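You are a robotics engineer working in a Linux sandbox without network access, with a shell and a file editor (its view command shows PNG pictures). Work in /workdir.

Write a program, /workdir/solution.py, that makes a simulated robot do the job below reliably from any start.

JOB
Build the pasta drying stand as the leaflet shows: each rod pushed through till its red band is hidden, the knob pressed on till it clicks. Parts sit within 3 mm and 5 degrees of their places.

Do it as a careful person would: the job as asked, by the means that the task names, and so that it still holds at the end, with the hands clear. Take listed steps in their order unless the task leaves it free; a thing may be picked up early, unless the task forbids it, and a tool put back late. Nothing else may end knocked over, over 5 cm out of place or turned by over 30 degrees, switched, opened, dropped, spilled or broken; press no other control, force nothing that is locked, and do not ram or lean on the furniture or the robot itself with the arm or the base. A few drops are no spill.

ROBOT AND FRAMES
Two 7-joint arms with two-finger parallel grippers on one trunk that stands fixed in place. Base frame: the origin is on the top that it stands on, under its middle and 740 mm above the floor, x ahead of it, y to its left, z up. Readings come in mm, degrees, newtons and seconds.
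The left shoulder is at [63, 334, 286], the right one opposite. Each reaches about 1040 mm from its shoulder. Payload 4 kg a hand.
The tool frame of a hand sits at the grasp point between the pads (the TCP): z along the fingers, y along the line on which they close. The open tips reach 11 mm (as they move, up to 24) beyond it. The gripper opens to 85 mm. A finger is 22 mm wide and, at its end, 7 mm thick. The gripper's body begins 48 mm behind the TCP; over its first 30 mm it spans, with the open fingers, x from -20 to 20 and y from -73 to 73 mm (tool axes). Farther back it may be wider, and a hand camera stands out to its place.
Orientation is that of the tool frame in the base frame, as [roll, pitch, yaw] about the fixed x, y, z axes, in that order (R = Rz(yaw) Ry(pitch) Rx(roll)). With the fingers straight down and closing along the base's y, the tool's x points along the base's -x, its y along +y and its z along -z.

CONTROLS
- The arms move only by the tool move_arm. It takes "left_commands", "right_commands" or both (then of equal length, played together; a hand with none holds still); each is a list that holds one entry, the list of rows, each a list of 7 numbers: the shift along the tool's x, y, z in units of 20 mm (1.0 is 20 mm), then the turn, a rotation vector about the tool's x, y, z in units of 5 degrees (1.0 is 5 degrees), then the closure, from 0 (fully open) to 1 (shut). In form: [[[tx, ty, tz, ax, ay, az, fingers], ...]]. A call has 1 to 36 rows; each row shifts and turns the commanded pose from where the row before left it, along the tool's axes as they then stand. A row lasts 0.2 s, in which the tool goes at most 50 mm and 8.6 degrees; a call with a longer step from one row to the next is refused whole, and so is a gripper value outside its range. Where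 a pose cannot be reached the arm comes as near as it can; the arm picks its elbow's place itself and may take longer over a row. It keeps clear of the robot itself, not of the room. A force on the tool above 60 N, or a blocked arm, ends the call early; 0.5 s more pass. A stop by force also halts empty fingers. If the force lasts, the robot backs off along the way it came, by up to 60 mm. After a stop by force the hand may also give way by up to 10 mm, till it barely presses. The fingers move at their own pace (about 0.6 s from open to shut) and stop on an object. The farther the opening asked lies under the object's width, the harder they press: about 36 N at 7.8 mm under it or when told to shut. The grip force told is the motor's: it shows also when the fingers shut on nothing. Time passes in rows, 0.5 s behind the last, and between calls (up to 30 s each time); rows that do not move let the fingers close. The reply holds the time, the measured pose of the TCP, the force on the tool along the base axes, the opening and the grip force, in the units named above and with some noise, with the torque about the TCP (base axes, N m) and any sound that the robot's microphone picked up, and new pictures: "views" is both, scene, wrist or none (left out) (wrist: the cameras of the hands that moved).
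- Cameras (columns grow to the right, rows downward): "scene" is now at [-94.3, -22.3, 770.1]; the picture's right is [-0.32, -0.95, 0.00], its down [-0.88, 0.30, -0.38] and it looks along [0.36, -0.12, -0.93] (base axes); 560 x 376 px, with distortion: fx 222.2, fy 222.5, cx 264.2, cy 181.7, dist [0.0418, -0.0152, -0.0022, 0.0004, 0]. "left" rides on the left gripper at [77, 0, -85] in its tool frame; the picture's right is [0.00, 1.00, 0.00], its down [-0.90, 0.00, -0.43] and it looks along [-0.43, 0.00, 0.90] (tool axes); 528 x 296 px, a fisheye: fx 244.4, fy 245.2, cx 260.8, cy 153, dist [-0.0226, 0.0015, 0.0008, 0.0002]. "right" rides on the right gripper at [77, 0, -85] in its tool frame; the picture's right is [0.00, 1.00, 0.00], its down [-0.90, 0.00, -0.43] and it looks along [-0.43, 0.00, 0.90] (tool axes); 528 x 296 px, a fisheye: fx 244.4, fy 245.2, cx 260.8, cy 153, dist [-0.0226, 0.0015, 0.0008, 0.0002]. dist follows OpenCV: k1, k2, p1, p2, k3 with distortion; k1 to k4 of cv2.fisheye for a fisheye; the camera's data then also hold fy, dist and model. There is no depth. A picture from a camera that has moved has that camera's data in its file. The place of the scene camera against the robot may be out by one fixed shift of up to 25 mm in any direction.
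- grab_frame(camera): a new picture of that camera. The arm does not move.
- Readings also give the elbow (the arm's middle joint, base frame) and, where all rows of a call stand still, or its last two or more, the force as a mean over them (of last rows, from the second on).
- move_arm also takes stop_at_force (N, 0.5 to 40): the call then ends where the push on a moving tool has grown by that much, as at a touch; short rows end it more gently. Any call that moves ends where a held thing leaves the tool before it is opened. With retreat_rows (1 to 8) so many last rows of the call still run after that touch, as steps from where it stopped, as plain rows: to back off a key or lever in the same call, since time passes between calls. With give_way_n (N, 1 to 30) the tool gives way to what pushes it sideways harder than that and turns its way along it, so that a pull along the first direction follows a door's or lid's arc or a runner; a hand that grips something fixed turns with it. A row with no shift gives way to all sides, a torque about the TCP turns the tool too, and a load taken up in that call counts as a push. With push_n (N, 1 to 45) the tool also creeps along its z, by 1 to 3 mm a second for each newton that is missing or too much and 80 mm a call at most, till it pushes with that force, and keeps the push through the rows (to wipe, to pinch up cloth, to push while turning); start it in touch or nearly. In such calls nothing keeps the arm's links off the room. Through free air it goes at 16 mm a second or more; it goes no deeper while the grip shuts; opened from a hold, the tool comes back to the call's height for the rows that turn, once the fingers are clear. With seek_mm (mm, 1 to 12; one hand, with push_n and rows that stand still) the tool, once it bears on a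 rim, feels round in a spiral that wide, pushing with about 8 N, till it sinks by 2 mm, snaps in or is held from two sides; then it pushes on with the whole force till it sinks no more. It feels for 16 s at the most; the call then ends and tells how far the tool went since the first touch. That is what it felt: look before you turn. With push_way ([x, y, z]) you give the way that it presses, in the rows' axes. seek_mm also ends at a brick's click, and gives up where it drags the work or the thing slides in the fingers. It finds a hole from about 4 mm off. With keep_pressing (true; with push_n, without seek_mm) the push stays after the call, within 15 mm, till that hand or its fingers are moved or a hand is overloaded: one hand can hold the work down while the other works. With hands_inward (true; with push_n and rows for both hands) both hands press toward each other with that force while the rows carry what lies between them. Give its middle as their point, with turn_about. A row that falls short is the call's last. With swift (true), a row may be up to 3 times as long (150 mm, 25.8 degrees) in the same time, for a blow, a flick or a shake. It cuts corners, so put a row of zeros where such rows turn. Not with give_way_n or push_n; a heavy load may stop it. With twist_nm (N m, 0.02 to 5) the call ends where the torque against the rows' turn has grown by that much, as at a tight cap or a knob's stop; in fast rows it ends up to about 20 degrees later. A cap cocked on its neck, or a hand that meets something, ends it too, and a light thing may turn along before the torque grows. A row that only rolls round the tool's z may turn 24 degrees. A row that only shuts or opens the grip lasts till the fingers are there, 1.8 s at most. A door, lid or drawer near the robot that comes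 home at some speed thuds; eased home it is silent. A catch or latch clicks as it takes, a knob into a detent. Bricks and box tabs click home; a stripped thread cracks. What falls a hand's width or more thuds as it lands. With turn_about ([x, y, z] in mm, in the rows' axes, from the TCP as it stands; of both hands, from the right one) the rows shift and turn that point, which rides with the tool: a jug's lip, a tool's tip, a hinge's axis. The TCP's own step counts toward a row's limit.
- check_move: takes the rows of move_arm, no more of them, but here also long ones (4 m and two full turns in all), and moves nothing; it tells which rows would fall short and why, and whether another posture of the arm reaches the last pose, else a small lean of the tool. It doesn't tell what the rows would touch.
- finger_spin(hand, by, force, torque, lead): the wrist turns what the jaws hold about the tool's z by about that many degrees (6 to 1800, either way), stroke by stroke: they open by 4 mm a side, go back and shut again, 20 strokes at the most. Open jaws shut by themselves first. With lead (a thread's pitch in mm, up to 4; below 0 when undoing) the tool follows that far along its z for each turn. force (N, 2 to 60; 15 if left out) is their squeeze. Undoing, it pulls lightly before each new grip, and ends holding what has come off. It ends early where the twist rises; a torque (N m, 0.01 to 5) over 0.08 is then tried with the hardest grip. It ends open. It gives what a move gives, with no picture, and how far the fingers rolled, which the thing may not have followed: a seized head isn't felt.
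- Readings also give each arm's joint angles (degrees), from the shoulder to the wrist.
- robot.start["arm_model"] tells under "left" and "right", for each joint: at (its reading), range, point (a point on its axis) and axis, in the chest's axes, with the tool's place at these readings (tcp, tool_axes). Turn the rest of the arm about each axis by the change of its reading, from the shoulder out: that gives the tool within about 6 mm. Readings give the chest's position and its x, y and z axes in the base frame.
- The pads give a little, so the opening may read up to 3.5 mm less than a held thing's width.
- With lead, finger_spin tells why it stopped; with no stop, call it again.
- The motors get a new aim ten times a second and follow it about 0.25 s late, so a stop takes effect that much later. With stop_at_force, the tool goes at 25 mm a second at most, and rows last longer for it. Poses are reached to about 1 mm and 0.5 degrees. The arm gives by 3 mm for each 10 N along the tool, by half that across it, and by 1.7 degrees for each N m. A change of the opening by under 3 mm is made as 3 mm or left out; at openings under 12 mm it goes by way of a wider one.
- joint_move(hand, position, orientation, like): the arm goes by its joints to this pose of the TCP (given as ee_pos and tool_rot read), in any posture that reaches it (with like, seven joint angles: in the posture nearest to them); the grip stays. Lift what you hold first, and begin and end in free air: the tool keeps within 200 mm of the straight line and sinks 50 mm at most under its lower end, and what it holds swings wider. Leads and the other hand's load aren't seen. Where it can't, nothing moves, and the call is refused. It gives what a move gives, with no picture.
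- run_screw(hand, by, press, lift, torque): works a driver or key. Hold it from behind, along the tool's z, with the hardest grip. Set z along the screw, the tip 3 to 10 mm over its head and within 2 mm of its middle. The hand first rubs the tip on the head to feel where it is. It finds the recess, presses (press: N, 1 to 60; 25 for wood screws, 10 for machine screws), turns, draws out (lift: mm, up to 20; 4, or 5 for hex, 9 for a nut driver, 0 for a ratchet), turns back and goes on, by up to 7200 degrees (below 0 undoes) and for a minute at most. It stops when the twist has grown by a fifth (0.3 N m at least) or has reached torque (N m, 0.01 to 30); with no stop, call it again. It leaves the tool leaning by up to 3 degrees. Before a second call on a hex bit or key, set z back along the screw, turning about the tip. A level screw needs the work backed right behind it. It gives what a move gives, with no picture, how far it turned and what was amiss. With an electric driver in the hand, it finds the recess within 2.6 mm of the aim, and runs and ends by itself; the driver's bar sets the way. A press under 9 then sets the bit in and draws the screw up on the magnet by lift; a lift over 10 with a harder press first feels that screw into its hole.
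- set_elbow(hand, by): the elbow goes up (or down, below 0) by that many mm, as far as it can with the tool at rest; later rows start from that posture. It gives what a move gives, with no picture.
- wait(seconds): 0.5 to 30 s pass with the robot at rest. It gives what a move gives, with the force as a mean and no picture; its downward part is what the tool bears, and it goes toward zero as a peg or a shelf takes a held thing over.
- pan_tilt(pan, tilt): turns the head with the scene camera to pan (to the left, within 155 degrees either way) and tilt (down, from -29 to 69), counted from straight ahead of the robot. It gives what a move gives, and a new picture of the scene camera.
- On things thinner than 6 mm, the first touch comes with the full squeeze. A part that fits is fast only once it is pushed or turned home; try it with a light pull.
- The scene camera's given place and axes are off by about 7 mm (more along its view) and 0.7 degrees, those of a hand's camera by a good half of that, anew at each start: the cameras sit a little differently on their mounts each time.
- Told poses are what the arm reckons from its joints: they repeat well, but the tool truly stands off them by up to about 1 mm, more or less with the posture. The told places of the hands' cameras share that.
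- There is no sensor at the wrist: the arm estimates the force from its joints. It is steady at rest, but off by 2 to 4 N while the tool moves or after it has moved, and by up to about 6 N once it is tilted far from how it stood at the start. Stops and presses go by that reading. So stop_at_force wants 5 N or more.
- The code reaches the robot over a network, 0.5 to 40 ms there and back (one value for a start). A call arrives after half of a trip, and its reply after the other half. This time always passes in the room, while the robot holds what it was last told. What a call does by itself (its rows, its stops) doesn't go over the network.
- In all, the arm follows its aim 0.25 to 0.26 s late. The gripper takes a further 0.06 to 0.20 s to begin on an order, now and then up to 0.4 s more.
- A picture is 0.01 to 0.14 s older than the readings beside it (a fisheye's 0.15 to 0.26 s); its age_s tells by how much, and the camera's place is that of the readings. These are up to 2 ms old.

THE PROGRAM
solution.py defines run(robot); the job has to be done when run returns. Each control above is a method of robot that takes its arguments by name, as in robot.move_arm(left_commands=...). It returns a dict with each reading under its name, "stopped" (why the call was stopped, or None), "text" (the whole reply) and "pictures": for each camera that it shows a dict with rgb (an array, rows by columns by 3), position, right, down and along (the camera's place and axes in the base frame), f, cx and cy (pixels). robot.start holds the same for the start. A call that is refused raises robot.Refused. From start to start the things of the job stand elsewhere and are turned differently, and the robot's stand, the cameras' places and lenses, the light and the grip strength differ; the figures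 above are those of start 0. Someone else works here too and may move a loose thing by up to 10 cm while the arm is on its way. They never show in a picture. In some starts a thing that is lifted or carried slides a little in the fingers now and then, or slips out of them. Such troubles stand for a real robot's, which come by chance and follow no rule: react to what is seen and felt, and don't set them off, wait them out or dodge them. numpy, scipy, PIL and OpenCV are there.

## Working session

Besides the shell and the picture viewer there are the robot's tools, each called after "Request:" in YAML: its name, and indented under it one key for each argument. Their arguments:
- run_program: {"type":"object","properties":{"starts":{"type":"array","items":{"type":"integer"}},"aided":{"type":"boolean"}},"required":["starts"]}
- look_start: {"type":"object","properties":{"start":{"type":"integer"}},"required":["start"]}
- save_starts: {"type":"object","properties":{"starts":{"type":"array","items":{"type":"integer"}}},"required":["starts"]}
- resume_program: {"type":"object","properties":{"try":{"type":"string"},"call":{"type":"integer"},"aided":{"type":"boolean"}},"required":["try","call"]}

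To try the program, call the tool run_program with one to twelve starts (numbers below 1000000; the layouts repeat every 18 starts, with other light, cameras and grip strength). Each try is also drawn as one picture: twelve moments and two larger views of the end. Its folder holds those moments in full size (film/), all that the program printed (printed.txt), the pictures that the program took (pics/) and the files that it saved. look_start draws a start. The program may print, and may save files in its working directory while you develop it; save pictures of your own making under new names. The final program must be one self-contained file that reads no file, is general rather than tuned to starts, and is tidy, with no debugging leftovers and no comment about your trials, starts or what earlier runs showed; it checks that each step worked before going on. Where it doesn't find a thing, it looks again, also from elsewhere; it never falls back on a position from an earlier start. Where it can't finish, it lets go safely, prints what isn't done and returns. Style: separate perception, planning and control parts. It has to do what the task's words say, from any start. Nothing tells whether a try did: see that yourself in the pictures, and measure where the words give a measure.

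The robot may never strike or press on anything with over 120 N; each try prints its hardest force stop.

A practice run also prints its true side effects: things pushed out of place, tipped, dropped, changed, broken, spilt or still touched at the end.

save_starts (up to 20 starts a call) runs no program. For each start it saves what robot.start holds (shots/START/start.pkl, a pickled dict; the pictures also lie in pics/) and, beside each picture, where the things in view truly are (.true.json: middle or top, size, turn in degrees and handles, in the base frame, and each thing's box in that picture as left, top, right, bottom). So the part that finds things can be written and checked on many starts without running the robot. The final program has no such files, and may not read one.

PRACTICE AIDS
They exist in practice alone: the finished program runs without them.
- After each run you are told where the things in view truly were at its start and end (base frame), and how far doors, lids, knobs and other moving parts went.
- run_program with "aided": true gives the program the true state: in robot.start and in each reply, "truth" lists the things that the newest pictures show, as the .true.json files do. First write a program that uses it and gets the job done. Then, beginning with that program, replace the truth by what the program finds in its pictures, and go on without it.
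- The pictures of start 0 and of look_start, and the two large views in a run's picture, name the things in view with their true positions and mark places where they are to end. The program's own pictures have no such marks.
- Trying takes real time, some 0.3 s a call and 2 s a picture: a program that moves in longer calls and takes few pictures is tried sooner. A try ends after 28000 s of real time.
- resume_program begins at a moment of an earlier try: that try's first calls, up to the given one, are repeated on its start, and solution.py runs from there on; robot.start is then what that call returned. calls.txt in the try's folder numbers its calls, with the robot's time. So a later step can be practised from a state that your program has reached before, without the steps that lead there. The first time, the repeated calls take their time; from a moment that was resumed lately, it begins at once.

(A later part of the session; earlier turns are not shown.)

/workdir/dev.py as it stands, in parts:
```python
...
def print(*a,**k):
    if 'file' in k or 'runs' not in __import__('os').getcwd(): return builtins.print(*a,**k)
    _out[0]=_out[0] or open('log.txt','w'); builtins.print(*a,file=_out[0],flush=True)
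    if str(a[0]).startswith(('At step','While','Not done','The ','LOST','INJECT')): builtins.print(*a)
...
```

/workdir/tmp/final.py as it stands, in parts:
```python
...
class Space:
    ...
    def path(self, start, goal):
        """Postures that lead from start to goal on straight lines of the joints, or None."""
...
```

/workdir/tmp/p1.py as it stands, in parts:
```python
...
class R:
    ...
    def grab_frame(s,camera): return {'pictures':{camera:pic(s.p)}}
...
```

View /workdir/tmp/m.png

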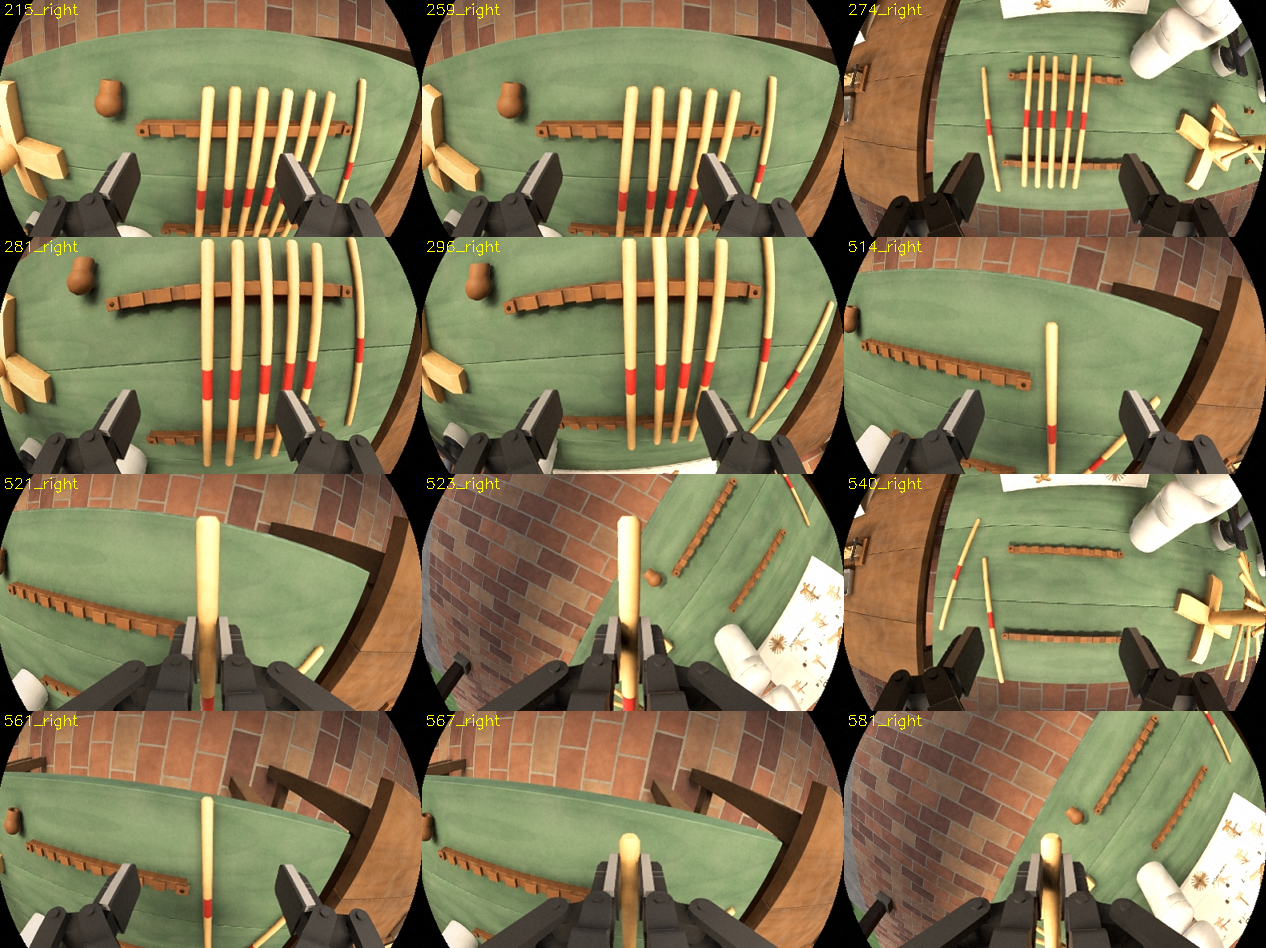

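```bash
cd /workdir && cat > pc.py <<'E'
"""python3 pc.py RUN PIC... : call numbers of pictures"""
import sys,glob,os
run=sys.argv[1]
calls=[l.split() for l in open(f'runs/{run}/calls.txt')]
g=[c for c in calls if c[-1]=='grab_frame']
pics=[os.path.basename(f)[:-4] for f in sorted(glob.glob(f'runs/{run}/pics/*.png')) if not os.path.basename(f).startswith('000')]
for p in sys.argv[2:]:
    i=[k for k,n in enumerate(pics) if n.startswith(p)][0]; n=int(g[i][0])
    print(pics[i],[(c[0],c[1],c[-1][0]) for c in calls[n-1:n+9]])
E
python3 pc.py 040_start205 259 514; cat src/c2_fit.py
```

```text
259_right [('226', '455.4', 'g'), ('227', '457.0', 'm'), ('228', '459.0', 'm'), ('229', '460.2', 'm'), ('230', '461.4', 'm'), ('231', '462.7', 'm'), ('232', '464.2', 'm'), ('233', '470.4', 'm'), ('234', '470.4', 'g'), ('235', '473.8', 'm')]
514_right [('470', '815.1', 'g'), ('471', '816.7', 'm'), ('472', '818.6', 'm'), ('473', '819.5', 'm'), ('474', '821.2', 'm'), ('475', '822.1', 'm'), ('476', '823.6', 'm'), ('477', '823.7', 'g'), ('478', '828.2', 'm'), ('479', '828.3', 'g')]


# =============================================================================
# Perception: fitting outlines
# =============================================================================

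# How far a pose may be from its first guess, as shifts (mm) and turns (degrees).
FLAT = np.array([10, 10, 0.1, 0.05, 0.05, 6])
LYING = np.array([10, 10, 4, 2.5, 2.5, 6])
ROLLING = np.array([10, 10, 4, 20, 20, 8])
SEATED = np.array([3, 3, 0.3, 0.4, 0.4, 1.5])
GRIPPED = np.array([4, 0.7, 4, 0.7, 4, 0.7])            # tool axes
ARM_ERROR = np.array([0.5, 0.5, 0.5, 0.1, 0.1, 0.1])

# For each kind of edge, the mix of red, green and blue that drops on the way out.
EDGE_MIX = np.array([[0.8, 0.2, 0], [0.8, 0.2, 0], [0.6, 0.4, 0], [0, 1, 0], [1.6, -1.6, 0]])
CONTRAST = np.array([[0.25, 0.25, 0.25], [1.2, -1.2, 0], [0.4, 0.4, -0.8]]).T     # of any edge


def nudge(change, pivot=np.zeros(3)):
    """The small motion with this shift and this turn about the pivot."""
    return shifted(turned(np.eye(4), change[3:6], pivot), change[:3])


def hidden(points, capsules):
    """Which points a camera at the origin cannot see behind these capsules."""
    result = np.zeros(len(points), bool)
    for capsule in capsules:
        start, run, radius = capsule[:3], capsule[3:6] - capsule[:3], capsule[6]
        rays = unit(points)
        across = run - (rays @ run)[:, None] * rays
        share = np.clip(-(across @ start) / ((across * across).sum(1) + 1e-9), 0, 1)
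        nearest = start + share[:, None] * run
        depth = (nearest * rays).sum(1)
        gap = np.linalg.norm(nearest - depth[:, None] * rays, axis=1)
        entry = depth - np.sqrt(np.maximum(radius ** 2 - gap ** 2, 0))
        result |= (gap < radius + 0.5) & (depth > 0) & (entry < np.linalg.norm(points, axis=1) - 3)
    return result


class Match:
    """A part's outline in one view, and the edges found near it."""

    def __init__(self, view, part, local_pose, reach, blinds):
        """The part's pose and the capsules that may hide it are in the camera's frame."""
        self.view, self.part = view, part
        rows = part.outline(inverse(local_pose)[:3, 3])
        local = apply(local_pose, rows[:, :3])
        pixels = view.pixels(local)
        shown = view.sample(view.depth, pixels, cv2.INTER_NEAREST) > np.linalg.norm(local, axis=1)
        shown &= ~hidden(local, blinds)
        rows, local, pixels = rows[shown], local[shown], pixels[shown]
        self.points, self.kinds = rows[:, :3], rows[:, 9].astype(int)
        along = unit(view.pixels(local + 0.1 * rows[:, 3:6] @ local_pose[:3, :3].T) - pixels)
        outward = view.pixels(local + 0.1 * rows[:, 6:9] @ local_pose[:3, :3].T) - pixels
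        normals = along[:, ::-1] * [1, -1]
        self.normals = normals * np.sign((normals * outward).sum(1))[:, None]
        self.edges, self.found = pixels, np.zeros(len(rows), bool)
        if len(rows):
            self.search(pixels, along, np.linalg.norm(local, axis=1), reach)

    def search(self, pixels, along, distances, reach):
        """Looks across the outline for edges, up to reach mm to either side."""
        view, step = self.view, 0.4
        radii = np.clip(reach * view.focal[0] / distances, 1.8, 22)
        count = int(radii.max() / step) + 6
        offsets = np.arange(-count, count + 1) * step
        lines = pixels[:, None] + offsets[:, None] * self.normals[:, None]
        colours = sum(view.sample(view.rgb, lines + k * along[:, None]) for k in (-0.8, 0, 0.8)) / 3
        slopes = -ndimage.gaussian_filter1d(colours, 0.55 / step, axis=1, order=1) / step
        drop = np.einsum("nsc,nc->ns", slopes, EDGE_MIX[self.kinds])

        def inside(image):
            return np.roll(view.sample(image, lines), 5, axis=1)

        def outside(image):
            return np.roll(view.sample(image, lines), -5, axis=1)

        kinds, wood, table = self.kinds[:, None], view.wood, outside(view.table)
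        if self.part.lifted:
            kinds, wood = np.where(kinds == BROWN, RIM, kinds), view.warm
            drop = np.where(kinds <= TIP, np.linalg.norm(slopes @ CONTRAST, axis=-1), drop)
        rim = inside(wood) * np.maximum(1 - (0.6 if self.part.lifted else 0.85) * outside(wood), table)
        fitting = (outside(view.depth) > distances[:, None]) * np.choose(kinds, [
            rim, rim, inside(wood) * (1 - 0.5 * table), inside(wood) * outside(view.red), inside(view.brown)])
        peaks = (drop >= np.roll(drop, 1, axis=1)) & (drop > np.roll(drop, -1, axis=1))
        scores = (peaks * (np.abs(offsets) <= radii[:, None]) * fitting * np.minimum(drop, 45)
                  / (1 + (offsets / radii[:, None]) ** 2))
        rows, best = np.arange(len(pixels)), scores.argmax(1).clip(1, 2 * count - 1)
        before, top, after = (drop[rows, best + k] for k in (-1, 0, 1))
        fine = np.clip(0.5 * (before - after) / np.minimum(before - 2 * top + after, -1e-6), -1, 1)
        self.edges = pixels + (offsets[best] + step * fine)[:, None] * self.normals
        self.found = scores[rows, best] > 4.5

    def misses(self, local_pose):
        """How many pixels each sample lies outside its edge, its place, and the gradient there."""
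        local = apply(local_pose, self.points)
        reach = [(self.view.pixels(local + shift) * self.normals).sum(1)
                 for shift in (0, 0.01 * X, 0.01 * Y, 0.01 * Z)]
        gradient = (np.array(reach[1:]) - reach[0]).T / 0.01
        return reach[0] - (self.edges * self.normals).sum(1), local, gradient


class Fit:
    """Moves parts until their outlines lie on the edges in some views.

    slack tells for each part how uncertain its pose is.  The arm's error in each view and
    the cameras' mounts are estimated along with them.  With calibrate above 0 the mounts are
    kept, and later fits take their variance to be so many times what was found here.
    among are the parts that may hide others.
    """

    def __init__(self, slack, views, reach=6.0, calibrate=0, among=()):
        self.parts, self.views = list(slack), list(views)
        self.cameras = list(dict.fromkeys(view.camera for view in self.views))
        blocks = [np.diag(np.asarray(slack[part], float) ** -2) for part in self.parts]
        blocks += [np.diag(np.r_[ARM_ERROR, 0.2] ** -2) for _ in self.views]
        blocks += [camera.certainty for camera in self.cameras]
        ends = np.cumsum([len(block) for block in blocks])
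        self.slots = {owner: slice(end - len(block), end) for owner, end, block
                      in zip(self.parts + self.views + self.cameras, ends, blocks)}
        self.prior = linalg.block_diag(*blocks)
        self.change = np.zeros(ends[-1])
        for radius in np.geomspace(reach, 0.6, 4 if reach < 8 else 7):
            self.matches = [Match(view, part, self.local_pose(view, part), radius,
                                  self.blinds(view, [other for other in among if other is not part]))
                            for view, part in itertools.product(self.views, self.parts)]
            self.settle(radius)
        self.support = {part: self.agreement(part) for part in self.parts}
        self.covariance = np.linalg.inv(self.information)
        for part in self.parts:
            part.pose = self.moved(part)
        if calibrate:
            for camera in self.cameras:
                slot = self.slots[camera]
                camera.mount = camera.mount @ nudge(self.change[slot])
                camera.certainty = np.linalg.inv(calibrate * self.covariance[slot, slot])

    def pivot(self, part):
        return np.zeros(3) if part.carrier else part.centre

    def moved(self, part):
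        return nudge(self.change[self.slots[part]], self.pivot(part)) @ part.pose

    def base_in_camera(self, view, part):
        """The frame that the part's pose is given in, as the camera sees it."""
        camera = view.pose @ nudge(self.change[self.slots[view.camera]])
        if part.carrier != view.camera.side:
            camera = camera @ nudge(self.change[self.slots[view]])
        return inverse(camera) @ view.tools[part.carrier] if part.carrier else inverse(camera)

    def local_pose(self, view, part):
        return self.base_in_camera(view, part) @ self.moved(part)

    def blinds(self, view, parts):
        """The capsules of these parts in a camera's frame."""
        return [capsule for part in parts for capsule in part.capsules_at(
            self.local_pose(view, part) if part in self.slots else self.base_in_camera(view, part) @ part.pose)]

    def linearise(self, match):
        """The misses of a match's edges and their derivatives."""
        view, part = match.view, match.part
        misses, local, gradient = (a[match.found] for a in match.misses(self.local_pose(view, part)))
        base = self.base_in_camera(view, part)
        lever = local - apply(base, self.pivot(part) + self.change[self.slots[part]][:3])
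        by_camera = -np.hstack([gradient, np.radians(np.cross(local, gradient))])
        J = np.zeros((len(misses), len(self.change)))
        J[:, self.slots[part]] = np.hstack([gradient @ base[:3, :3],
                                            np.radians(np.cross(lever, gradient)) @ base[:3, :3]])
        J[:, self.slots[view.camera]] = by_camera
        J[:, self.slots[view]] = np.column_stack([by_camera * (part.carrier != view.camera.side),
                                                  np.ones(len(misses))])
        return misses + self.change[self.slots[view]][6], J

    def settle(self, radius):
        misses, J = (np.concatenate(a) for a in zip(*map(self.linearise, self.matches)))
        step = np.zeros(len(self.change))
        for scale in np.geomspace(1 + 1.5 * radius, 0.25 + 0.3 * radius, 8):
            weights = 4 / (1 + ((misses + J @ step) / scale) ** 2) ** 1.5
            self.information = J.T @ (J * weights[:, None]) + self.prior
            step = -np.linalg.solve(self.information,
                                    J.T @ (weights * misses) + self.prior @ self.change)
        self.change += step

    def agreement(self, part):
        """For each kind of edge, how many samples are in view and how many lie on an edge."""
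        counts = np.zeros((len(KINDS), 2))
        for match in self.matches:
            if match.part is part:
                good = np.abs(self.linearise(match)[0]) < 0.9
                counts[:, 0] += np.bincount(match.kinds, minlength=len(KINDS))
                counts[:, 1] += np.bincount(match.kinds[match.found][good], minlength=len(KINDS))
        return counts

    def share(self, part, *kinds):
        """The share of a part's visible outline that lies on edges; low if little is visible."""
        shown, good = self.support[part][list(kinds) or slice(None)].sum(0)
        return good / (shown + 3)


def try_pivots(part, views, angles):
    """Turns a carried part about the line on which the fingers close, to where it fits best."""
    def score(guess):
        local = [inverse(view.pose) @ view.tools[part.carrier] @ guess for view in views]
        return sum(Match(view, part, place, 2.0, ()).found.sum() for view, place in zip(views, local))

    guesses = [turned(part.pose, angle * Y, 10 * Z) for angle in angles]
    scores = ndimage.gaussian_filter1d(np.array([score(guess) for guess in guesses], float), 0.7)
    best = np.argmax(scores * (1 - 0.008 * np.abs(angles)))
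    part.pose = guesses[best]
    debug("pivot", angles[best], scores[best])


def band_showing(view, seat, outward):
    """How long the red is on the half of a rod that points outward from its seat, or None if unseen.

    The post is round, so a sliver of about Rod.SLIVER shows from the side when the rod is centred.
    """
    step = 0.25
    reaches = np.arange(12, 75, step)
    front = unit(view.eye - seat - outward * ((view.eye - seat) @ outward))
    lengths = []
    for roll in (-24, -12, 0, 12, 24):
        surface = Rod.RADIUS * rotation(roll * outward) @ front
        local = apply(inverse(view.pose), seat + surface + reaches[:, None] * outward)
        pixels = view.pixels(local)
        shown = view.sample(view.depth, pixels, cv2.INTER_NEAREST) > np.linalg.norm(local, axis=1)
        red, green, _ = view.sample(view.rgb, pixels).T
        yellowness = green / (red + 1)
        wood = np.percentile(yellowness, 65)
        if shown[reaches < 40].all() and 0.4 < wood < 1.02 and np.median(red) > 25:
            paint = ramp(yellowness, 0.93 * wood, 0.55 * wood) * shown
            patches, _ = ndimage.label(paint > 0)
            amounts = np.bincount(patches, paint)[patches[reaches < 24]]
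            lengths.append(step * amounts.max())
    return float(np.median(lengths)) if len(lengths) > 2 else None


def rod_offsets(rods):
    """How far each rod of the stand sits along its z from the line where they all cross."""
    centres = np.array([rod.centre for rod in rods])
    along = np.array([unit(rod.pose[:3, 2] * [1, 1, 0]) for rod in rods])
    across = np.cross(Z, along)
    crossing = np.linalg.lstsq(across, (across * centres).sum(1), rcond=1e-3)[0]
    return ((centres - crossing) * along).sum(1)
```

```bash
cd /workdir && cat src/b_parts.py | sed -n 1,220p; sed -n 225,328p src/c3_find.py
```

```text
# =============================================================================
# Geometry: the parts of the kit
# =============================================================================
# An outline is an array with a row for each sample of a visible edge: its place,
# the edge's direction, the way out of the part, and the kind of edge.

KINDS = RIM, TIP, HOLLOW, BAND, BROWN = range(5)


def edge_rows(points, tangents, outward, kind):
    points = np.reshape(points, (-1, 3))
    return np.column_stack([points, np.broadcast_to(tangents, points.shape),
                            np.broadcast_to(outward, points.shape), np.full(len(points), kind)])


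def straight_edge(start, end, outward, kind=RIM, spacing=6.0):
    start, run = np.array(start, float), np.subtract(end, start)
    count = max(2, int(np.linalg.norm(run) / spacing))
    shares = (np.arange(count) + 0.7) / (count + 0.4)
    return edge_rows(start + shares[:, None] * run, unit(run), outward, kind)


def ring(count, phase=0.0):
    """Unit vectors round the z axis."""
    angles = np.radians(phase + np.arange(count) * 360 / count)
    return np.column_stack([np.cos(angles), np.sin(angles), np.zeros(count)])


def prism_outline(profile, half_width, eye, kind=RIM, spacing=6.0):
    """Silhouette of a profile (x, z, counter-clockwise) that is drawn out along y."""
    corners = np.insert(np.array(profile, float), 1, 0, axis=1)
    ends = np.roll(corners, -1, axis=0)
    normals = unit(np.cross(Y, ends - corners))
    facing = ((eye - corners) * normals).sum(1) > 0
    edges = []
    for i, (start, end) in enumerate(zip(corners, ends)):
        for side in (-Y, Y):
            if (eye @ side > half_width) != facing[i]:
                edges.append(straight_edge(start + half_width * side, end + half_width * side,
                                           normals[i] + side, kind, spacing))
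        if facing[i] != facing[i - 1] and np.cross(normals[i - 1], normals[i])[1] < 0:
            edges.append(straight_edge(start - half_width * Y, start + half_width * Y,
                                       normals[i] + normals[i - 1], kind, spacing / 1.5))
    return edges


def cylinder_outline(radius, low, high, eye, kind=RIM, spacing=6.0):
    spread = np.degrees(np.arccos(radius / max(np.hypot(*eye[:2]), radius)))
    sides = [heading(azimuth_of(eye) + way * spread) for way in (-1, 1)]
    return [straight_edge(radius * side + low * Z, radius * side + high * Z, side, kind, spacing)
            for side in sides]


def face_outline(radius, height, way, eye, kind=RIM):
    """The silhouette's share of a cylinder's end face, which looks along way * z."""
    radial = np.array([heading(azimuth_of(eye) + turn) for turn in range(-55, 56, 11)])
    if way * (eye[2] - height) > 0:
        radial = -radial
    return edge_rows(radius * radial + height * Z, np.cross(Z, radial), radial + way * Z, kind)


def ball_outline(radius, centre, eye, count, kind=RIM):
    line = eye - centre
    share = min(radius / np.linalg.norm(line), 1.0)
    axes = frame(centre, line, Z + 0.01 * X)[:3, :3]
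    radial = ring(count) @ axes.T
    points = centre + radius * (share * axes[:, 2] + np.sqrt(1 - share ** 2) * radial)
    return edge_rows(points, np.cross(axes[:, 2], radial), radial, kind)


class Part:
    """A part and its pose: in the base frame, or in the tool frame of the hand that holds it."""

    name = "part"
    middle = np.zeros(3)
    width = 0.0                 # between the fingers
    capsules = ()               # rows of start, end and radius that cover it

    def __init__(self, place):
        self.pose = place
        self.carrier = None     # the side of that hand
        self.rating = 0.0       # how well its outline fitted when it was found

    @property
    def centre(self):
        return apply(self.pose, self.middle)

    @property
    def lifted(self):
        """Whether it is off the table, where it may be in shade and before any background."""
        return bool(self.carrier) or self.centre[2] > 60

    def capsules_at(self, place):
        own = np.array(self.capsules, float)
        return np.column_stack([apply(place, own[:, :3]), apply(place, own[:, 3:6]), own[:, 6]])


class Bar(Part):
    """A foot bar: origin under its middle, x along it."""

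    LENGTH, WIDTH, HEIGHT = 260.0, 50.0, 30.0
    middle, width = 15.0 * Z, WIDTH
    capsules = [(-117, y, 15, 117, y, 15, 16) for y in (-10.5, 10.5)]

    def outline(self, eye):
        edges = prism_outline(self.profile, self.WIDTH / 2, eye)
        height, half = self.mortise
        if eye[2] > height:
            for across, along in ((X, Y), (-X, Y), (Y, X), (-Y, X)):
                centre, run = half * across + height * Z, 0.8 * half * along
                edges.append(straight_edge(centre - run, centre + run, -across, HOLLOW, 2.0))
        return np.vstack(edges)


class LowerBar(Bar):
    name = "lower foot bar"
    profile = [(-130, 0), (130, 0), (130, 20.3), (109.5, 30), (26, 30), (26, 15), (-26, 15),
               (-26, 30), (-109.5, 30), (-130, 20.3)]
    mortise = 15.0, np.array([12.3, 7.3, 0])


class UpperBar(Bar):
    name = "upper foot bar"
    profile = [(-130, 0), (-26, 0), (-26, 15), (26, 15), (26, 0), (130, 0), (130, 20.3),
               (109.5, 30), (-109.5, 30), (-130, 20.3)]
    mortise = 30.0, np.array([7.3, 12.3, 0])


class Feet(LowerBar):
    """Both foot bars, crossed; the origin and axes are the lower one's."""

    def outline(self, eye):
        arms = []
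        for axes in (np.eye(3), rotation(90 * Z)):
            rows = np.vstack(prism_outline(self.profile, self.WIDTH / 2, eye @ axes))
            rows = rows[np.abs(rows[:, 0]) > 50]
            arms.append(np.hstack([rows[:, i:i + 3] @ axes.T for i in (0, 3, 6)] + [rows[:, 9:]]))
        return np.vstack(arms)


class Post(Part):
    """The post: origin in its shoulder, z up it, x along the tenon's long side."""

    name = "post"
    RADIUS, LENGTH, TENON, PIN, BORE = 19.0, 300.0, 28.0, 15.0, 6.25
    middle, width = 143.5 * Z, 2 * RADIUS
    capsules = [(0, 0, 12, 0, 0, 288, 20), (0, 0, -17, 0, 0, 0, 13), (0, 0, 300, 0, 0, 310, 6)]
    holes = [frame((121.3 + 20 * i) * Z, heading(20 * i), Z) for i in range(9)]
    filled = 0                  # so many holes, from the bottom, have a rod in them

    def outline(self, eye):
        top = self.LENGTH
        edges = cylinder_outline(self.RADIUS, 3, top - 5, eye, spacing=5.0)
        edges += [face_outline(self.RADIUS, 0, -1, eye)]
        edges += cylinder_outline(5.0, top + 2, top + 10, eye, spacing=2.0)
        tenon = [(-11.2, -self.TENON), (11.2, -self.TENON), (12, -20), (12, -2), (-12, -2), (-12, -20)]
        tenon = np.vstack(prism_outline(tenon, 7.0, eye, TIP, 3.0))
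        tenon[:, 1] *= np.interp(tenon[:, 2], [-self.TENON, -20], [0.88, 1])
        edges.append(tenon[tenon[:, 2] < -3])
        around = ring(14)
        for hole, way in itertools.product(self.holes[self.filled:], (-1, 1)):
            axis, centre = way * hole[:3, 2], hole[:3, 3]
            if unit(eye - centre - self.RADIUS * axis) @ axis > 0.5:
                side = np.cross(Z, axis)
                radial = around[:, :1] * side + around[:, 1:2] * Z
                along = around[:, :1] * Z - around[:, 1:2] * side
                depth = np.sqrt(self.RADIUS ** 2 - (self.BORE * around[:, :1]) ** 2)
                along = along + axis * self.BORE * around[:, :1] * around[:, 1:2] / depth
                edges.append(edge_rows(centre + self.BORE * radial + depth * axis, along,
                                       -radial, HOLLOW))
        return np.vstack(edges)


class Rod(Part):
    """A drying rod: origin in its middle, z along it."""

    name = "rod"
    RADIUS, HALF, BAND, SLIVER = 6.0, 150.0, 18.8, 1.1
    width = 2 * RADIUS
    capsules = [(0, 0, -144, 0, 0, 144, 6)]

    def outline(self, eye):
        edges = []
        front = np.array([heading(azimuth_of(eye) + turn) for turn in range(-36, 37, 18)])
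        for way in (-1, 1):
            edges += cylinder_outline(self.RADIUS, way * 22, way * 143, eye)
            edges.append(edge_rows(self.RADIUS * front + way * self.BAND * Z, np.cross(Z, front),
                                   -way * Z, BAND))
            end_on = abs(unit(eye - way * self.HALF * Z)[2]) > 0.82
            radius, height = (self.RADIUS, self.HALF - 3.5) if end_on else (3.6, self.HALF)
            edges.append(face_outline(radius, way * height, way, eye, TIP)[2:-2])
        return np.vstack(edges)


class Knob(Part):
    """The knob: origin in the middle of its ball, z from the socket to the top."""

    name = "knob"
    RADIUS, NECK, DEPTH, SOCKET = 17.0, 12.5, 25.0, 5.3
    width = 2 * RADIUS
    capsules = [(0, 0, 0, 0, 0, 0, 17), (0, 0, -15, 0, 0, -15, 14)]

    def outline(self, eye):
        ball = ball_outline(self.RADIUS, np.zeros(3), eye, 36, BROWN)
        neck = np.vstack([*cylinder_outline(self.NECK, -self.DEPTH, -12, eye, BROWN, 2.0),
                          face_outline(self.NECK, -self.DEPTH, -1, eye, BROWN)])
        stem = np.linspace(-self.DEPTH + 4, -10, 4)[:, None] * Z

        def sight_gaps(rows, centres):
            rays = unit(rows[:, None, :3] - eye)
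            return np.linalg.norm(np.cross(centres - eye, rays), axis=-1).min(1)

        edges = [ball[sight_gaps(ball, stem) > self.NECK + 1.5],
                 neck[sight_gaps(neck, np.zeros((1, 3))) > self.RADIUS + 0.7]]
        if unit(eye + self.DEPTH * Z)[2] < -0.5:
            radial = ring(12)
            edges.append(edge_rows(self.SOCKET * radial - self.DEPTH * Z, np.cross(Z, radial), -radial, BROWN))
        return np.vstack(edges)
    for centre, azimuth in template_peaks(wood, ground, 330, 2 * Post.RADIUS, 3):
        for axis in (heading(azimuth), -heading(azimuth)):
            post = Post(frame([*centre, 27] - axis * 138, axis, Z))
            near = best_views(views, post.centre)
            if near:
                Fit({post: LYING}, near, 12.0)
                guesses.append(rolled_to_holes(post, near))
    weights = {RIM: 0.3, HOLLOW: 0.35, TIP: 0.35}
    post = best_guess(guesses, [5, 5, 4, 5, 5, 5], views, weights, 0.4, 6.0)
    return [post] if post else []


def find_rods(views, ground):
    """Each rod is found by its red band, from which its wood runs out both ways."""
    azimuths = np.arange(0, 180, 1.5)
    reaches = np.r_[-140:-24:8, 28:144:8]
    lines = np.array([reaches[:, None] * heading(azimuth) for azimuth in azimuths])
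    aside = np.array([12 * heading(azimuth + 90) for azimuth in azimuths])[:, None]
    rods, spots = [], []
    for view in views:
        pixels, quality = from_above(view, 12.0)
        redness = ndimage.gaussian_filter(view.sample(view.red, pixels), 1.5)
        for cell in peaks_of(redness * (quality > 0.06) * Raster.grown(ground.area, -6), 0.4, 21, 14):
            spots.append((-quality[cell], len(spots), view, np.r_[Raster.places[cell], 12.0]))
    for _, _, view, spot in sorted(spots):
        sight = unit(spot - view.eye)
        if any(np.linalg.norm(np.cross(apply(rod.pose, np.outer((-20, -10, 0, 10, 20), Z)) - spot,
                                       sight), axis=1).min() < 12 for rod in rods):
            continue
        stripe = (looks([view], "wood", spot + lines) - 0.25 * looks([view], "wood", spot + lines + aside)
                  - 0.25 * looks([view], "wood", spot + lines - aside))
        if stripe.max() < 0.4:
            continue
        axis = heading(azimuths[stripe.argmax()])
        along = np.arange(-40, 41, 2.0)
        paint = view.sample(view.red, view.project(spot + along[:, None] * axis)) + 1e-6
        spot = spot + np.average(along, weights=paint) * axis
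        guesses = [Rod(frame(spot + sight * (height - 12) / sight[2], axis, Z)) for height in (6, 18)]
        rod = best_guess(guesses, LYING, views, {RIM: 0.8, BAND: 0.2}, 0.33, 5.0)
        rods += [rod] if rod and 2 < rod.centre[2] < 40 else []
    distinct = []
    for rod in sorted(rods, key=lambda rod: -rod.rating):
        if all(np.linalg.norm((rod.centre - other.centre)[:2]) > 11 for other in distinct):
            distinct.append(rod)
    return distinct


def find_knob(views, ground):
    brown = mosaic(views, "brown", Knob.RADIUS)[0]
    table = mosaic(views, "table", Knob.RADIUS)[0]
    radii = Raster.CELL * np.hypot(*(np.indices((23, 23)) - 11))
    core, halo = np.float32(radii < 15), np.float32(np.abs(radii - 27) < 4)
    scores = (cv2.filter2D(brown, -1, core / core.sum() - 0.7 * halo / halo.sum())
              + 0.2 * cv2.filter2D(table, -1, halo / halo.sum() - core / core.sum()))
    guesses = []
    for cell in peaks_of(scores * Raster.grown(ground.area, -6), 0.35, 30, 4):
        centre = np.r_[Raster.places[cell], Knob.RADIUS]
        guesses += [Knob(frame(centre + 3 * axis, axis, Z)) for axis in ring(8)]
    knob = best_guess(guesses, [5, 5, 0.5, 6, 6, 25], views, {BROWN: 1.0}, 0.3, 5.0)
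    if knob:        # one that has rolled may rest on its ball with the neck in the air
        tops = [knob.pose[:3, 2], -Z, *(ring(8) - 0.6 * Z), *(ring(6) - 1.6 * Z)]
        guesses = [Knob(frame(knob.centre, top, Z + 0.1 * X)) for top in tops]
        knob = best_guess(guesses, [4, 4, 0.5, 15, 15, 15], views, {BROWN: 1.0}, 0.5, 5.0)
    return [knob] if knob else []


FINDERS = {LowerBar: find_bars, UpperBar: find_bars, Post: find_post, Rod: find_rods, Knob: find_knob}


def resting_slack(part):
    return FLAT if isinstance(part, Bar) else ROLLING if isinstance(part, Knob) else LYING


def held_slack(part):
    """How far a carried part may have moved, in the tool's axes."""
    return {Post: [4, 1, 3, 6, 4, 1], Rod: [3, 1.2, 3, 1, 3, 0.5],
            Knob: [2, 0.7, 2, 8, 8, 8]}.get(type(part), GRIPPED)


def marks_of(part):
    """The kinds of edge that fix a part lengthwise."""
    return {Rod: [TIP, BAND], Knob: [BROWN]}.get(type(part), [HOLLOW])


def recognised(fit, part):
    """Whether enough of a part's outline was found, with its marks if they are in view."""
    hidden_marks = fit.support[part][marks_of(part), 0].sum() < 5
    return fit.share(part) > 0.4 and (hidden_marks or fit.share(part, *marks_of(part)) > 0.28)


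def find_parts(views, ground, kinds=FINDERS):
    finders = dict.fromkeys(FINDERS[kind] for kind in kinds)
    return [part for finder in finders for part in finder(views, ground) if type(part) in kinds]


def calibrate(views):
    """Finds the cameras' mounts from overlapping views of the parts."""
    for reach in (14.0, 7.0, 4.0):
        kinds = [kind for kind in FINDERS if reach < 10 or kind is not Rod]
        parts = find_parts(views, Ground(views), kinds)
        for view in views:
            view.camera.certainty = Camera.UNKNOWN
        if parts:
            Fit({part: resting_slack(part) for part in parts}, views, reach, calibrate=6)
```

```bash
cd /workdir && cat > solution.py <<'E'
def run(robot):
    r = robot.start
    print("\n".join(l for l in r["text"].splitlines() if l.startswith(("right_", "stop", "heard", "time"))), r["stopped"])
    for cam in ("right",):
        r = robot.grab_frame(camera=cam)
        for t in r.get("truth", []):
            if "rod" in t["name"] and t["centre"][2] < 140:
                print(cam, t["centre"], t["yaw"], t.get("tilt"))
E
```

```text
(no output)
```

Request:
resume_program:
  try: "040_start205"
  call: 228
  aided: true

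```text
start 205: the program ran to its end; ended at 459 s after 1 calls; force stops 0; side effects: ps post is still touched; ps rod is still touched; picture: runs/045_start205/film.png
truly, at the start (base frame, mm): lower foot bar middle [171.0, -208.0, 15.0], turned 102.0 degrees; upper foot bar middle [212.0, 32.0, 15.0], turned -16.0 degrees; drilled post middle [219.0, 162.0, 27.0], turned 90.0 degrees; drying rod middle [247.0, -717.0, 6.0], turned 11.0 degrees; drying rod middle [225.0, -627.0, 18.0], turned 180.0 degrees; drying rod middle [225.0, -598.0, 18.0], turned 180.0 degrees; drying rod middle [225.0, -569.0, 18.0], turned 180.0 degrees; drying rod middle [225.0, -541.0, 18.0], turned 180.0 degrees; drying rod middle [225.0, -512.0, 18.0], turned 180.0 degrees; drying rod middle [225.0, -483.0, 18.0], turned 180.0 degrees; drying rod middle [225.0, -454.0, 18.0], turned 180.0 degrees; drying rod middle [225.0, -425.0, 18.0], turned 180.0 degrees; acorn knob middle [303.0, -194.0, 17.0], turned -13.0 degrees
truly, at the end (base frame, mm): lower foot bar middle [278.0, -118.0, 15.0], turned -119.0 degrees; upper foot bar middle [278.0, -118.0, 15.0], turned 151.0 degrees; drilled post middle [278.0, -118.0, 174.0], turned 59.0 degrees; drying rod middle [247.0, -717.0, 6.0], turned 11.0 degrees; drying rod middle [225.0, -627.0, 18.0], turned 180.0 degrees; drying rod middle [225.0, -598.0, 18.0], turned 180.0 degrees; drying rod middle [225.0, -569.0, 18.0], turned 180.0 degrees; drying rod middle [229.0, -526.0, 44.0], turned 172.0 degrees; drying rod middle [225.0, -502.0, 21.0], turned 175.0 degrees; drying rod middle [278.0, -118.0, 191.0], turned 100.0 degrees; drying rod middle [278.0, -118.0, 171.0], turned 80.0 degrees; drying rod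 middle [278.0, -119.0, 151.0], turned 60.0 degrees; acorn knob middle [364.0, -373.0, 16.0], turned -71.0 degrees
time: 459.0
right_ee_pos: [353.9, -516.4, 37.5]
right_tool_rot: [179.9, 0.6, -4.8]
right_ft_force: [1.1, 0.1, 0.6]
right_torque: [0.11, -0.04, -0.05]
right_gripper_width: 28.8
right_gripper_force: 0.1
right_joint angles: [-46.7, 35.3, -19.8, 123.8, 27.8, 25.7, 0.0]
right_elbow: [221.2, -510.0, 630.9]
stopped in row 6 (right hand): the force on the tool changed by as much as was asked; the commanded pose now lies on the row's line, as far along as the tool got stopped in row 6 (right hand): the force on the tool changed by as much as was asked; the commanded pose now lies on the row's line, as far along as the tool got
right [247.0, -717.0, 6.0] 11.0 0
right [225.0, -627.0, 18.0] 180.0 6
right [225.0, -598.0, 18.0] 180.0 6
right [225.0, -569.0, 18.0] 180.0 6
right [229.0, -526.0, 44.0] 172.0 27
right [225.0, -502.0, 21.0] 175.0 24
```

Request:
resume_program:
  try: "040_start205"
  call: 229
  aided: true

```text
start 205: the program ran to its end; ended at 460 s after 1 calls; force stops 0; side effects: ps post is still touched; ps rod is still touched; picture: runs/046_start205/film.png
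truly, at the start (base frame, mm): lower foot bar middle [171.0, -208.0, 15.0], turned 102.0 degrees; upper foot bar middle [212.0, 32.0, 15.0], turned -16.0 degrees; drilled post middle [219.0, 162.0, 27.0], turned 90.0 degrees; drying rod middle [247.0, -717.0, 6.0], turned 11.0 degrees; drying rod middle [225.0, -627.0, 18.0], turned 180.0 degrees; drying rod middle [225.0, -598.0, 18.0], turned 180.0 degrees; drying rod middle [225.0, -569.0, 18.0], turned 180.0 degrees; drying rod middle [225.0, -541.0, 18.0], turned 180.0 degrees; drying rod middle [225.0, -512.0, 18.0], turned 180.0 degrees; drying rod middle [225.0, -483.0, 18.0], turned 180.0 degrees; drying rod middle [225.0, -454.0, 18.0], turned 180.0 degrees; drying rod middle [225.0, -425.0, 18.0], turned 180.0 degrees; acorn knob middle [303.0, -194.0, 17.0], turned -13.0 degrees
truly, at the end (base frame, mm): lower foot bar middle [278.0, -118.0, 15.0], turned -119.0 degrees; upper foot bar middle [278.0, -118.0, 15.0], turned 151.0 degrees; drilled post middle [278.0, -118.0, 174.0], turned 59.0 degrees; drying rod middle [247.0, -717.0, 6.0], turned 11.0 degrees; drying rod middle [225.0, -627.0, 18.0], turned 180.0 degrees; drying rod middle [225.0, -598.0, 18.0], turned 180.0 degrees; drying rod middle [225.0, -569.0, 18.0], turned 180.0 degrees; drying rod middle [230.0, -524.0, 47.0], turned 170.0 degrees; drying rod middle [225.0, -502.0, 21.0], turned 175.0 degrees; drying rod middle [278.0, -118.0, 191.0], turned 100.0 degrees; drying rod middle [278.0, -118.0, 171.0], turned 80.0 degrees; drying rod middle [278.0, -119.0, 151.0], turned 60.0 degrees; acorn knob middle [364.0, -373.0, 16.0], turned -71.0 degrees
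time: 460.2
right_ee_pos: [354.2, -516.5, 37.0]
right_tool_rot: [179.7, 0.4, -5.1]
right_ft_force: [2.2, 0.3, 2.2]
right_torque: [0.14, -0.12, -0.09]
right_gripper_width: 28.8
right_gripper_force: 0.1
right_joint angles: [-46.3, 35.2, -19.3, 124.0, 27.9, 25.2, -0.4]
right_elbow: [222.2, -508.0, 630.9]
stopped in row 2 (right hand): the force on the tool changed by as much as was asked; the commanded pose now lies on the row's line, as far along as the tool got stopped in row 2 (right hand): the force on the tool changed by as much as was asked; the commanded pose now lies on the row's line, as far along as the tool got
right [247.0, -717.0, 6.0] 11.0 0
right [225.0, -627.0, 18.0] 180.0 6
right [225.0, -598.0, 18.0] 180.0 6
right [225.0, -569.0, 18.0] 180.0 6
right [230.0, -524.0, 47.0] 170.0 28
right [225.0, -502.0, 21.0] 175.0 24
```

Request:
resume_program:
  try: "040_start205"
  call: 225
  aided: true

```text
start 205: the program ran to its end; ended at 455 s after 1 calls; force stops 0; side effects: ps post is still touched; picture: runs/047_start205/film.png
truly, at the start (base frame, mm): lower foot bar middle [171.0, -208.0, 15.0], turned 102.0 degrees; upper foot bar middle [212.0, 32.0, 15.0], turned -16.0 degrees; drilled post middle [219.0, 162.0, 27.0], turned 90.0 degrees; drying rod middle [247.0, -717.0, 6.0], turned 11.0 degrees; drying rod middle [225.0, -627.0, 18.0], turned 180.0 degrees; drying rod middle [225.0, -598.0, 18.0], turned 180.0 degrees; drying rod middle [225.0, -569.0, 18.0], turned 180.0 degrees; drying rod middle [225.0, -541.0, 18.0], turned 180.0 degrees; drying rod middle [225.0, -512.0, 18.0], turned 180.0 degrees; drying rod middle [225.0, -483.0, 18.0], turned 180.0 degrees; drying rod middle [225.0, -454.0, 18.0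], turned 180.0 degrees; drying rod middle [225.0, -425.0, 18.0], turned 180.0 degrees; acorn knob middle [303.0, -194.0, 17.0], turned -13.0 degrees
truly, at the end (base frame, mm): lower foot bar middle [278.0, -118.0, 15.0], turned -119.0 degrees; upper foot bar middle [278.0, -118.0, 15.0], turned 151.0 degrees; drilled post middle [278.0, -119.0, 174.0], turned 59.0 degrees; drying rod middle [247.0, -717.0, 6.0], turned 11.0 degrees; drying rod middle [225.0, -627.0, 18.0], turned 180.0 degrees; drying rod middle [225.0, -598.0, 18.0], turned 180.0 degrees; drying rod middle [225.0, -569.0, 18.0], turned 180.0 degrees; drying rod middle [225.0, -541.0, 18.0], turned 180.0 degrees; drying rod middle [225.0, -502.0, 21.0], turned 175.0 degrees; drying rod middle [278.0, -118.0, 191.0], turned 100.0 degrees; drying rod middle [278.0, -118.0, 171.0], turned 80.0 degrees; drying rod middle [278.0, -119.0, 151.0], turned 60.0 degrees; acorn knob middle [364.0, -373.0, 16.0], turned -71.0 degrees
time: 455.4
right_ee_pos: [352.1, -514.1, 121.8]
right_tool_rot: [-179.8, 0.0, -0.3]
right_ft_force: [0.2, -0.1, -0.4]
right_mean force: [0.4, -0.31, -0.45]
right_torque: [-0.13, -0.01, -0.01]
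right_gripper_width: 85.2
right_gripper_force: 0.1
right_joint angles: [-56.7, 24.7, -31.6, 119.9, 19.5, 40.4, 12.1]
right_elbow: [150.0, -477.9, 669.0] None
right [247.0, -717.0, 6.0] 11.0 0
right [225.0, -627.0, 18.0] 180.0 6
right [225.0, -598.0, 18.0] 180.0 6
right [225.0, -569.0, 18.0] 180.0 6
right [225.0, -541.0, 18.0] 180.0 6
right [225.0, -502.0, 21.0] 175.0 24
```

Request:
resume_program:
  try: "040_start205"
  call: 473
  aided: true

```text
start 205: the program ran to its end; ended at 820 s after 1 calls; force stops 0; side effects: ps post is still touched; picture: runs/048_start205/film.png
truly, at the start (base frame, mm): lower foot bar middle [171.0, -208.0, 15.0], turned 102.0 degrees; upper foot bar middle [212.0, 32.0, 15.0], turned -16.0 degrees; drilled post middle [219.0, 162.0, 27.0], turned 90.0 degrees; drying rod middle [247.0, -717.0, 6.0], turned 11.0 degrees; drying rod middle [225.0, -627.0, 18.0], turned 180.0 degrees; drying rod middle [225.0, -598.0, 18.0], turned 180.0 degrees; drying rod middle [225.0, -569.0, 18.0], turned 180.0 degrees; drying rod middle [225.0, -541.0, 18.0], turned 180.0 degrees; drying rod middle [225.0, -512.0, 18.0], turned 180.0 degrees; drying rod middle [225.0, -483.0, 18.0], turned 180.0 degrees; drying rod middle [225.0, -454.0, 18.0], turned 180.0 degrees; drying rod middle [225.0, -425.0, 18.0], turned 180.0 degrees; acorn knob middle [303.0, -194.0, 17.0], turned -13.0 degrees
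truly, at the end (base frame, mm): lower foot bar middle [277.0, -117.0, 15.0], turned 161.0 degrees; upper foot bar middle [277.0, -117.0, 15.0], turned 71.0 degrees; drilled post middle [277.0, -117.0, 174.0], turned -21.0 degrees; drying rod middle [296.0, -723.0, 6.0], turned 14.0 degrees; drying rod middle [276.0, -116.0, 271.0], turned 99.0 degrees; drying rod middle [276.0, -115.0, 251.0], turned 79.0 degrees; drying rod middle [278.0, -117.0, 211.0], turned 39.0 degrees; drying rod middle [277.0, -117.0, 231.0], turned 59.0 degrees; drying rod middle [182.0, -808.0, 6.0], turned 165.0 degrees; drying rod middle [278.0, -117.0, 191.0], turned 19.0 degrees; drying rod middle [277.0, -117.0, 171.0], turned -1.0 degrees; drying rod middle [276.0, -117.0, 151.0], turned -21.0 degrees; acorn knob middle [364.0, -373.0, 16.0], turned -71.0 degrees
time: 819.5
right_ee_pos: [371.4, -694.0, 25.8]
right_tool_rot: [-179.7, -0.7, 11.1]
right_ft_force: [1.5, -2.2, -1.2]
right_torque: [0.34, 0.14, -0.14]
right_gripper_width: 36.4
right_gripper_force: 0.1
right_joint angles: [-57.5, 44.9, -11.6, 99.3, 12.4, 37.0, 50.4]
right_elbow: [214.2, -583.0, 584.9] None
right [296.0, -723.0, 6.0] 14.0 75
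right [182.0, -808.0, 6.0] 165.0 15
```

```bash
cd /workdir && cp tmp/final_v4.py solution.py; cat dev.py | head -80; grep -h " hold" runs/038_start155/log.txt | head -12; grep -h " rod " runs/038_start155/log.txt | head -12
```

```text
import glob
_src=''.join(open(f).read() for f in sorted(glob.glob('/workdir/src/*.py')))
exec(compile(_src,'/workdir/tmp/all.py','exec'))
open('/workdir/tmp/all.py','w').write(_src)
import pickle,time
_out=[None]
import builtins
def print(*a,**k):
    if 'file' in k or 'runs' not in __import__('os').getcwd(): return builtins.print(*a,**k)
    _out[0]=_out[0] or open('log.txt','w'); builtins.print(*a,file=_out[0],flush=True)
    if str(a[0]).startswith(('At step','While','Not done','The ','LOST','INJECT')): builtins.print(*a)
def debug(*a): print(*[np.round(x,2) if isinstance(x,(float,np.floating,np.ndarray,tuple)) else x for x in a])
_log=[None]
def debug_reply(r):
    if 'runs' in __import__('os').getcwd():
        _log[0]=_log[0] or open('joints.txt','w')
        print(r['time'],r['left_ee_pos'],r['left_joint angles'],r['right_ee_pos'],r['right_joint angles'],r['left_gripper_width'],r['right_gripper_width'],(r['stopped'] or '')[:70],file=_log[0],flush=True)
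        if r.get('truth'):
            t=r['truth']; t=t['things'] if isinstance(t,dict) else t
            with open('truth.txt','a') as f: print(__import__('json').dumps([r['time'],[[x['name'],x.get('centre'),x.get('yaw'),x.get('tilt')] for x in t]]),file=f)
    for l in r['text'].split('\n'):
        if any(k in l.lower() for k in ('sound','click','thud','heard','crack')): print('  HEARD',l[:150],r['time'])
def d6(T): return np.r_[T[:3,3],rotation_vector(T[:3,:3])].round(2)
def sup(f,p): return ' '.join(f'{int(b)}/{int(a)}' for a,b in f.support[p] if a)
np.set_printoptions(precision=2,suppress=True,linewidth=170)
import sys,types,traceback
_m=types.ModuleType('sol'); _m.__dict__.update(globals()); sys.modules['sol']=_m
for _k,_v in list(globals().items()):
    if isinstance(_v,type) and _v.__module__ in (__name__,'builtins') and _v.__name__==_k and ('class '+_k) in _src: _v.__module__='sol'
def checkpoint(job,name):
    r=job.rig.robot; job.rig.robot=None; rd=job.rig.reading; job.rig.reading={k:v for k,v in rd.items() if k!='pictures'}
    pickle.dump(job,open(name+'.pkl','wb')); job.rig.robot=r
    print('== checkpoint',name,'time',rd['time'])
def restore(robot,path):
    job=pickle.load(open(path,'rb')); job.rig.robot=robot; return job

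def debug_step(job):
    print('== step',len(job.world.built),'done at',job.rig.reading['time'],'cpu',round(time.process_time()))
    if len(job.world.built) in (2,3,12,13): _dump(job,f'step{len(job.world.built)}')
_n=[0]
def _dump(job,name):
    r=job.rig.robot; job.rig.robot=None; rd=job.rig.reading; job.rig.reading={k:v for k,v in rd.items() if k!='pictures'}
    pickle.dump(job,open(name+'.pkl','wb')); job.rig.robot=r; job.rig.reading=rd
def debug_trouble(job):
    _n[0]+=1; print('== TROUBLE',_n[0],'at',job.rig.reading['time'])
    if _n[0]<7: _dump(job,f'trouble{_n[0]}')
 hold [ 0.34  0.32  1.23  0.15  0.24 -0.06] 59/64 15/28 50.0
 hold [-0.35 -0.23  0.46 -0.03 -0.35 -0.1 ] 59/65 13/28 50.0
 hold [ 0.25  0.04 -0.21 -0.01 -0.06 -0.03] 42/76 28/28 50.0
 hold [ 0.49  0.22  0.5  -0.7   0.44 -0.01] 55/67 42/42 37.2
 hold [-0.33  0.84  1.58  0.23 -0.21 -0.09] 49/62 39/42 37.2
 hold [-0.12 -0.38 -0.47  0.08 -0.13 -0.11] 18/26 7/7 11.5
 hold [-1.07  0.38 -0.59 -0.07  0.47 -0.03] 10/23 7/7 11.5
 hold [-0.09 -0.08 -0.68  0.02 -0.16 -0.16] 19/28 7/7 11.5
 hold [-0.89  0.11 -0.   -0.02  0.66 -0.03] 14/28 7/7 11.5
 hold [-0.91 -0.2  -1.37  0.06 -1.47 -0.16] 16/23 7/7 11.5
 hold [-0.31  0.21 -0.88 -0.04 -0.22 -0.01] 12/22 7/7 11.5
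 hold [-0.8  -0.34 -0.15  0.05  0.11 -0.41] 19/27 7/7 11.5
take rod right [ 225. -423.   17.] 19.12 22 211.9
check rod [-0.69 -0.45  0.18] 66/66 7/7 10/10
 rod [ 0.41 -0.04 -1.89 -0.    1.   -0.28] 88/101 7/8 7/10 | 55/74 43/63
 rod [ 0.71  0.02 -0.82  0.01  0.1   0.26] 164/181 14/16 16/20 | 109/146 83/126
 rod [-0.02  0.02 -0.03 -0.    0.    0.03] 238/258 14/17 26/30 | 161/216 125/189
 rod [ 0.84 -0.09 -0.3   0.03  0.19  0.22] 64/84 13/14 10/10 | 56/80 29/49
take rod right [ 225. -452.   18.] 20.86 22 270.9
check rod [-1.01 -0.24  0.05] 66/66 7/7 10/10
 rod [ 0.27 -0.06 -1.58  0.01  0.69  0.05] 87/104 7/7 7/10 | 52/74 41/63
 rod [ 1.46 -0.13 -1.18  0.02  0.12  0.06] 163/180 14/15 17/20 | 99/144 77/126
 rod [ 0.4  -0.28 -0.87  0.04  0.13 -0.03] 235/258 14/18 27/30 | 147/213 116/189
 rod [ 0.22  0.47  0.34 -0.06 -0.34  0.11] 57/87 13/14 10/10 | 58/84 26/49
```

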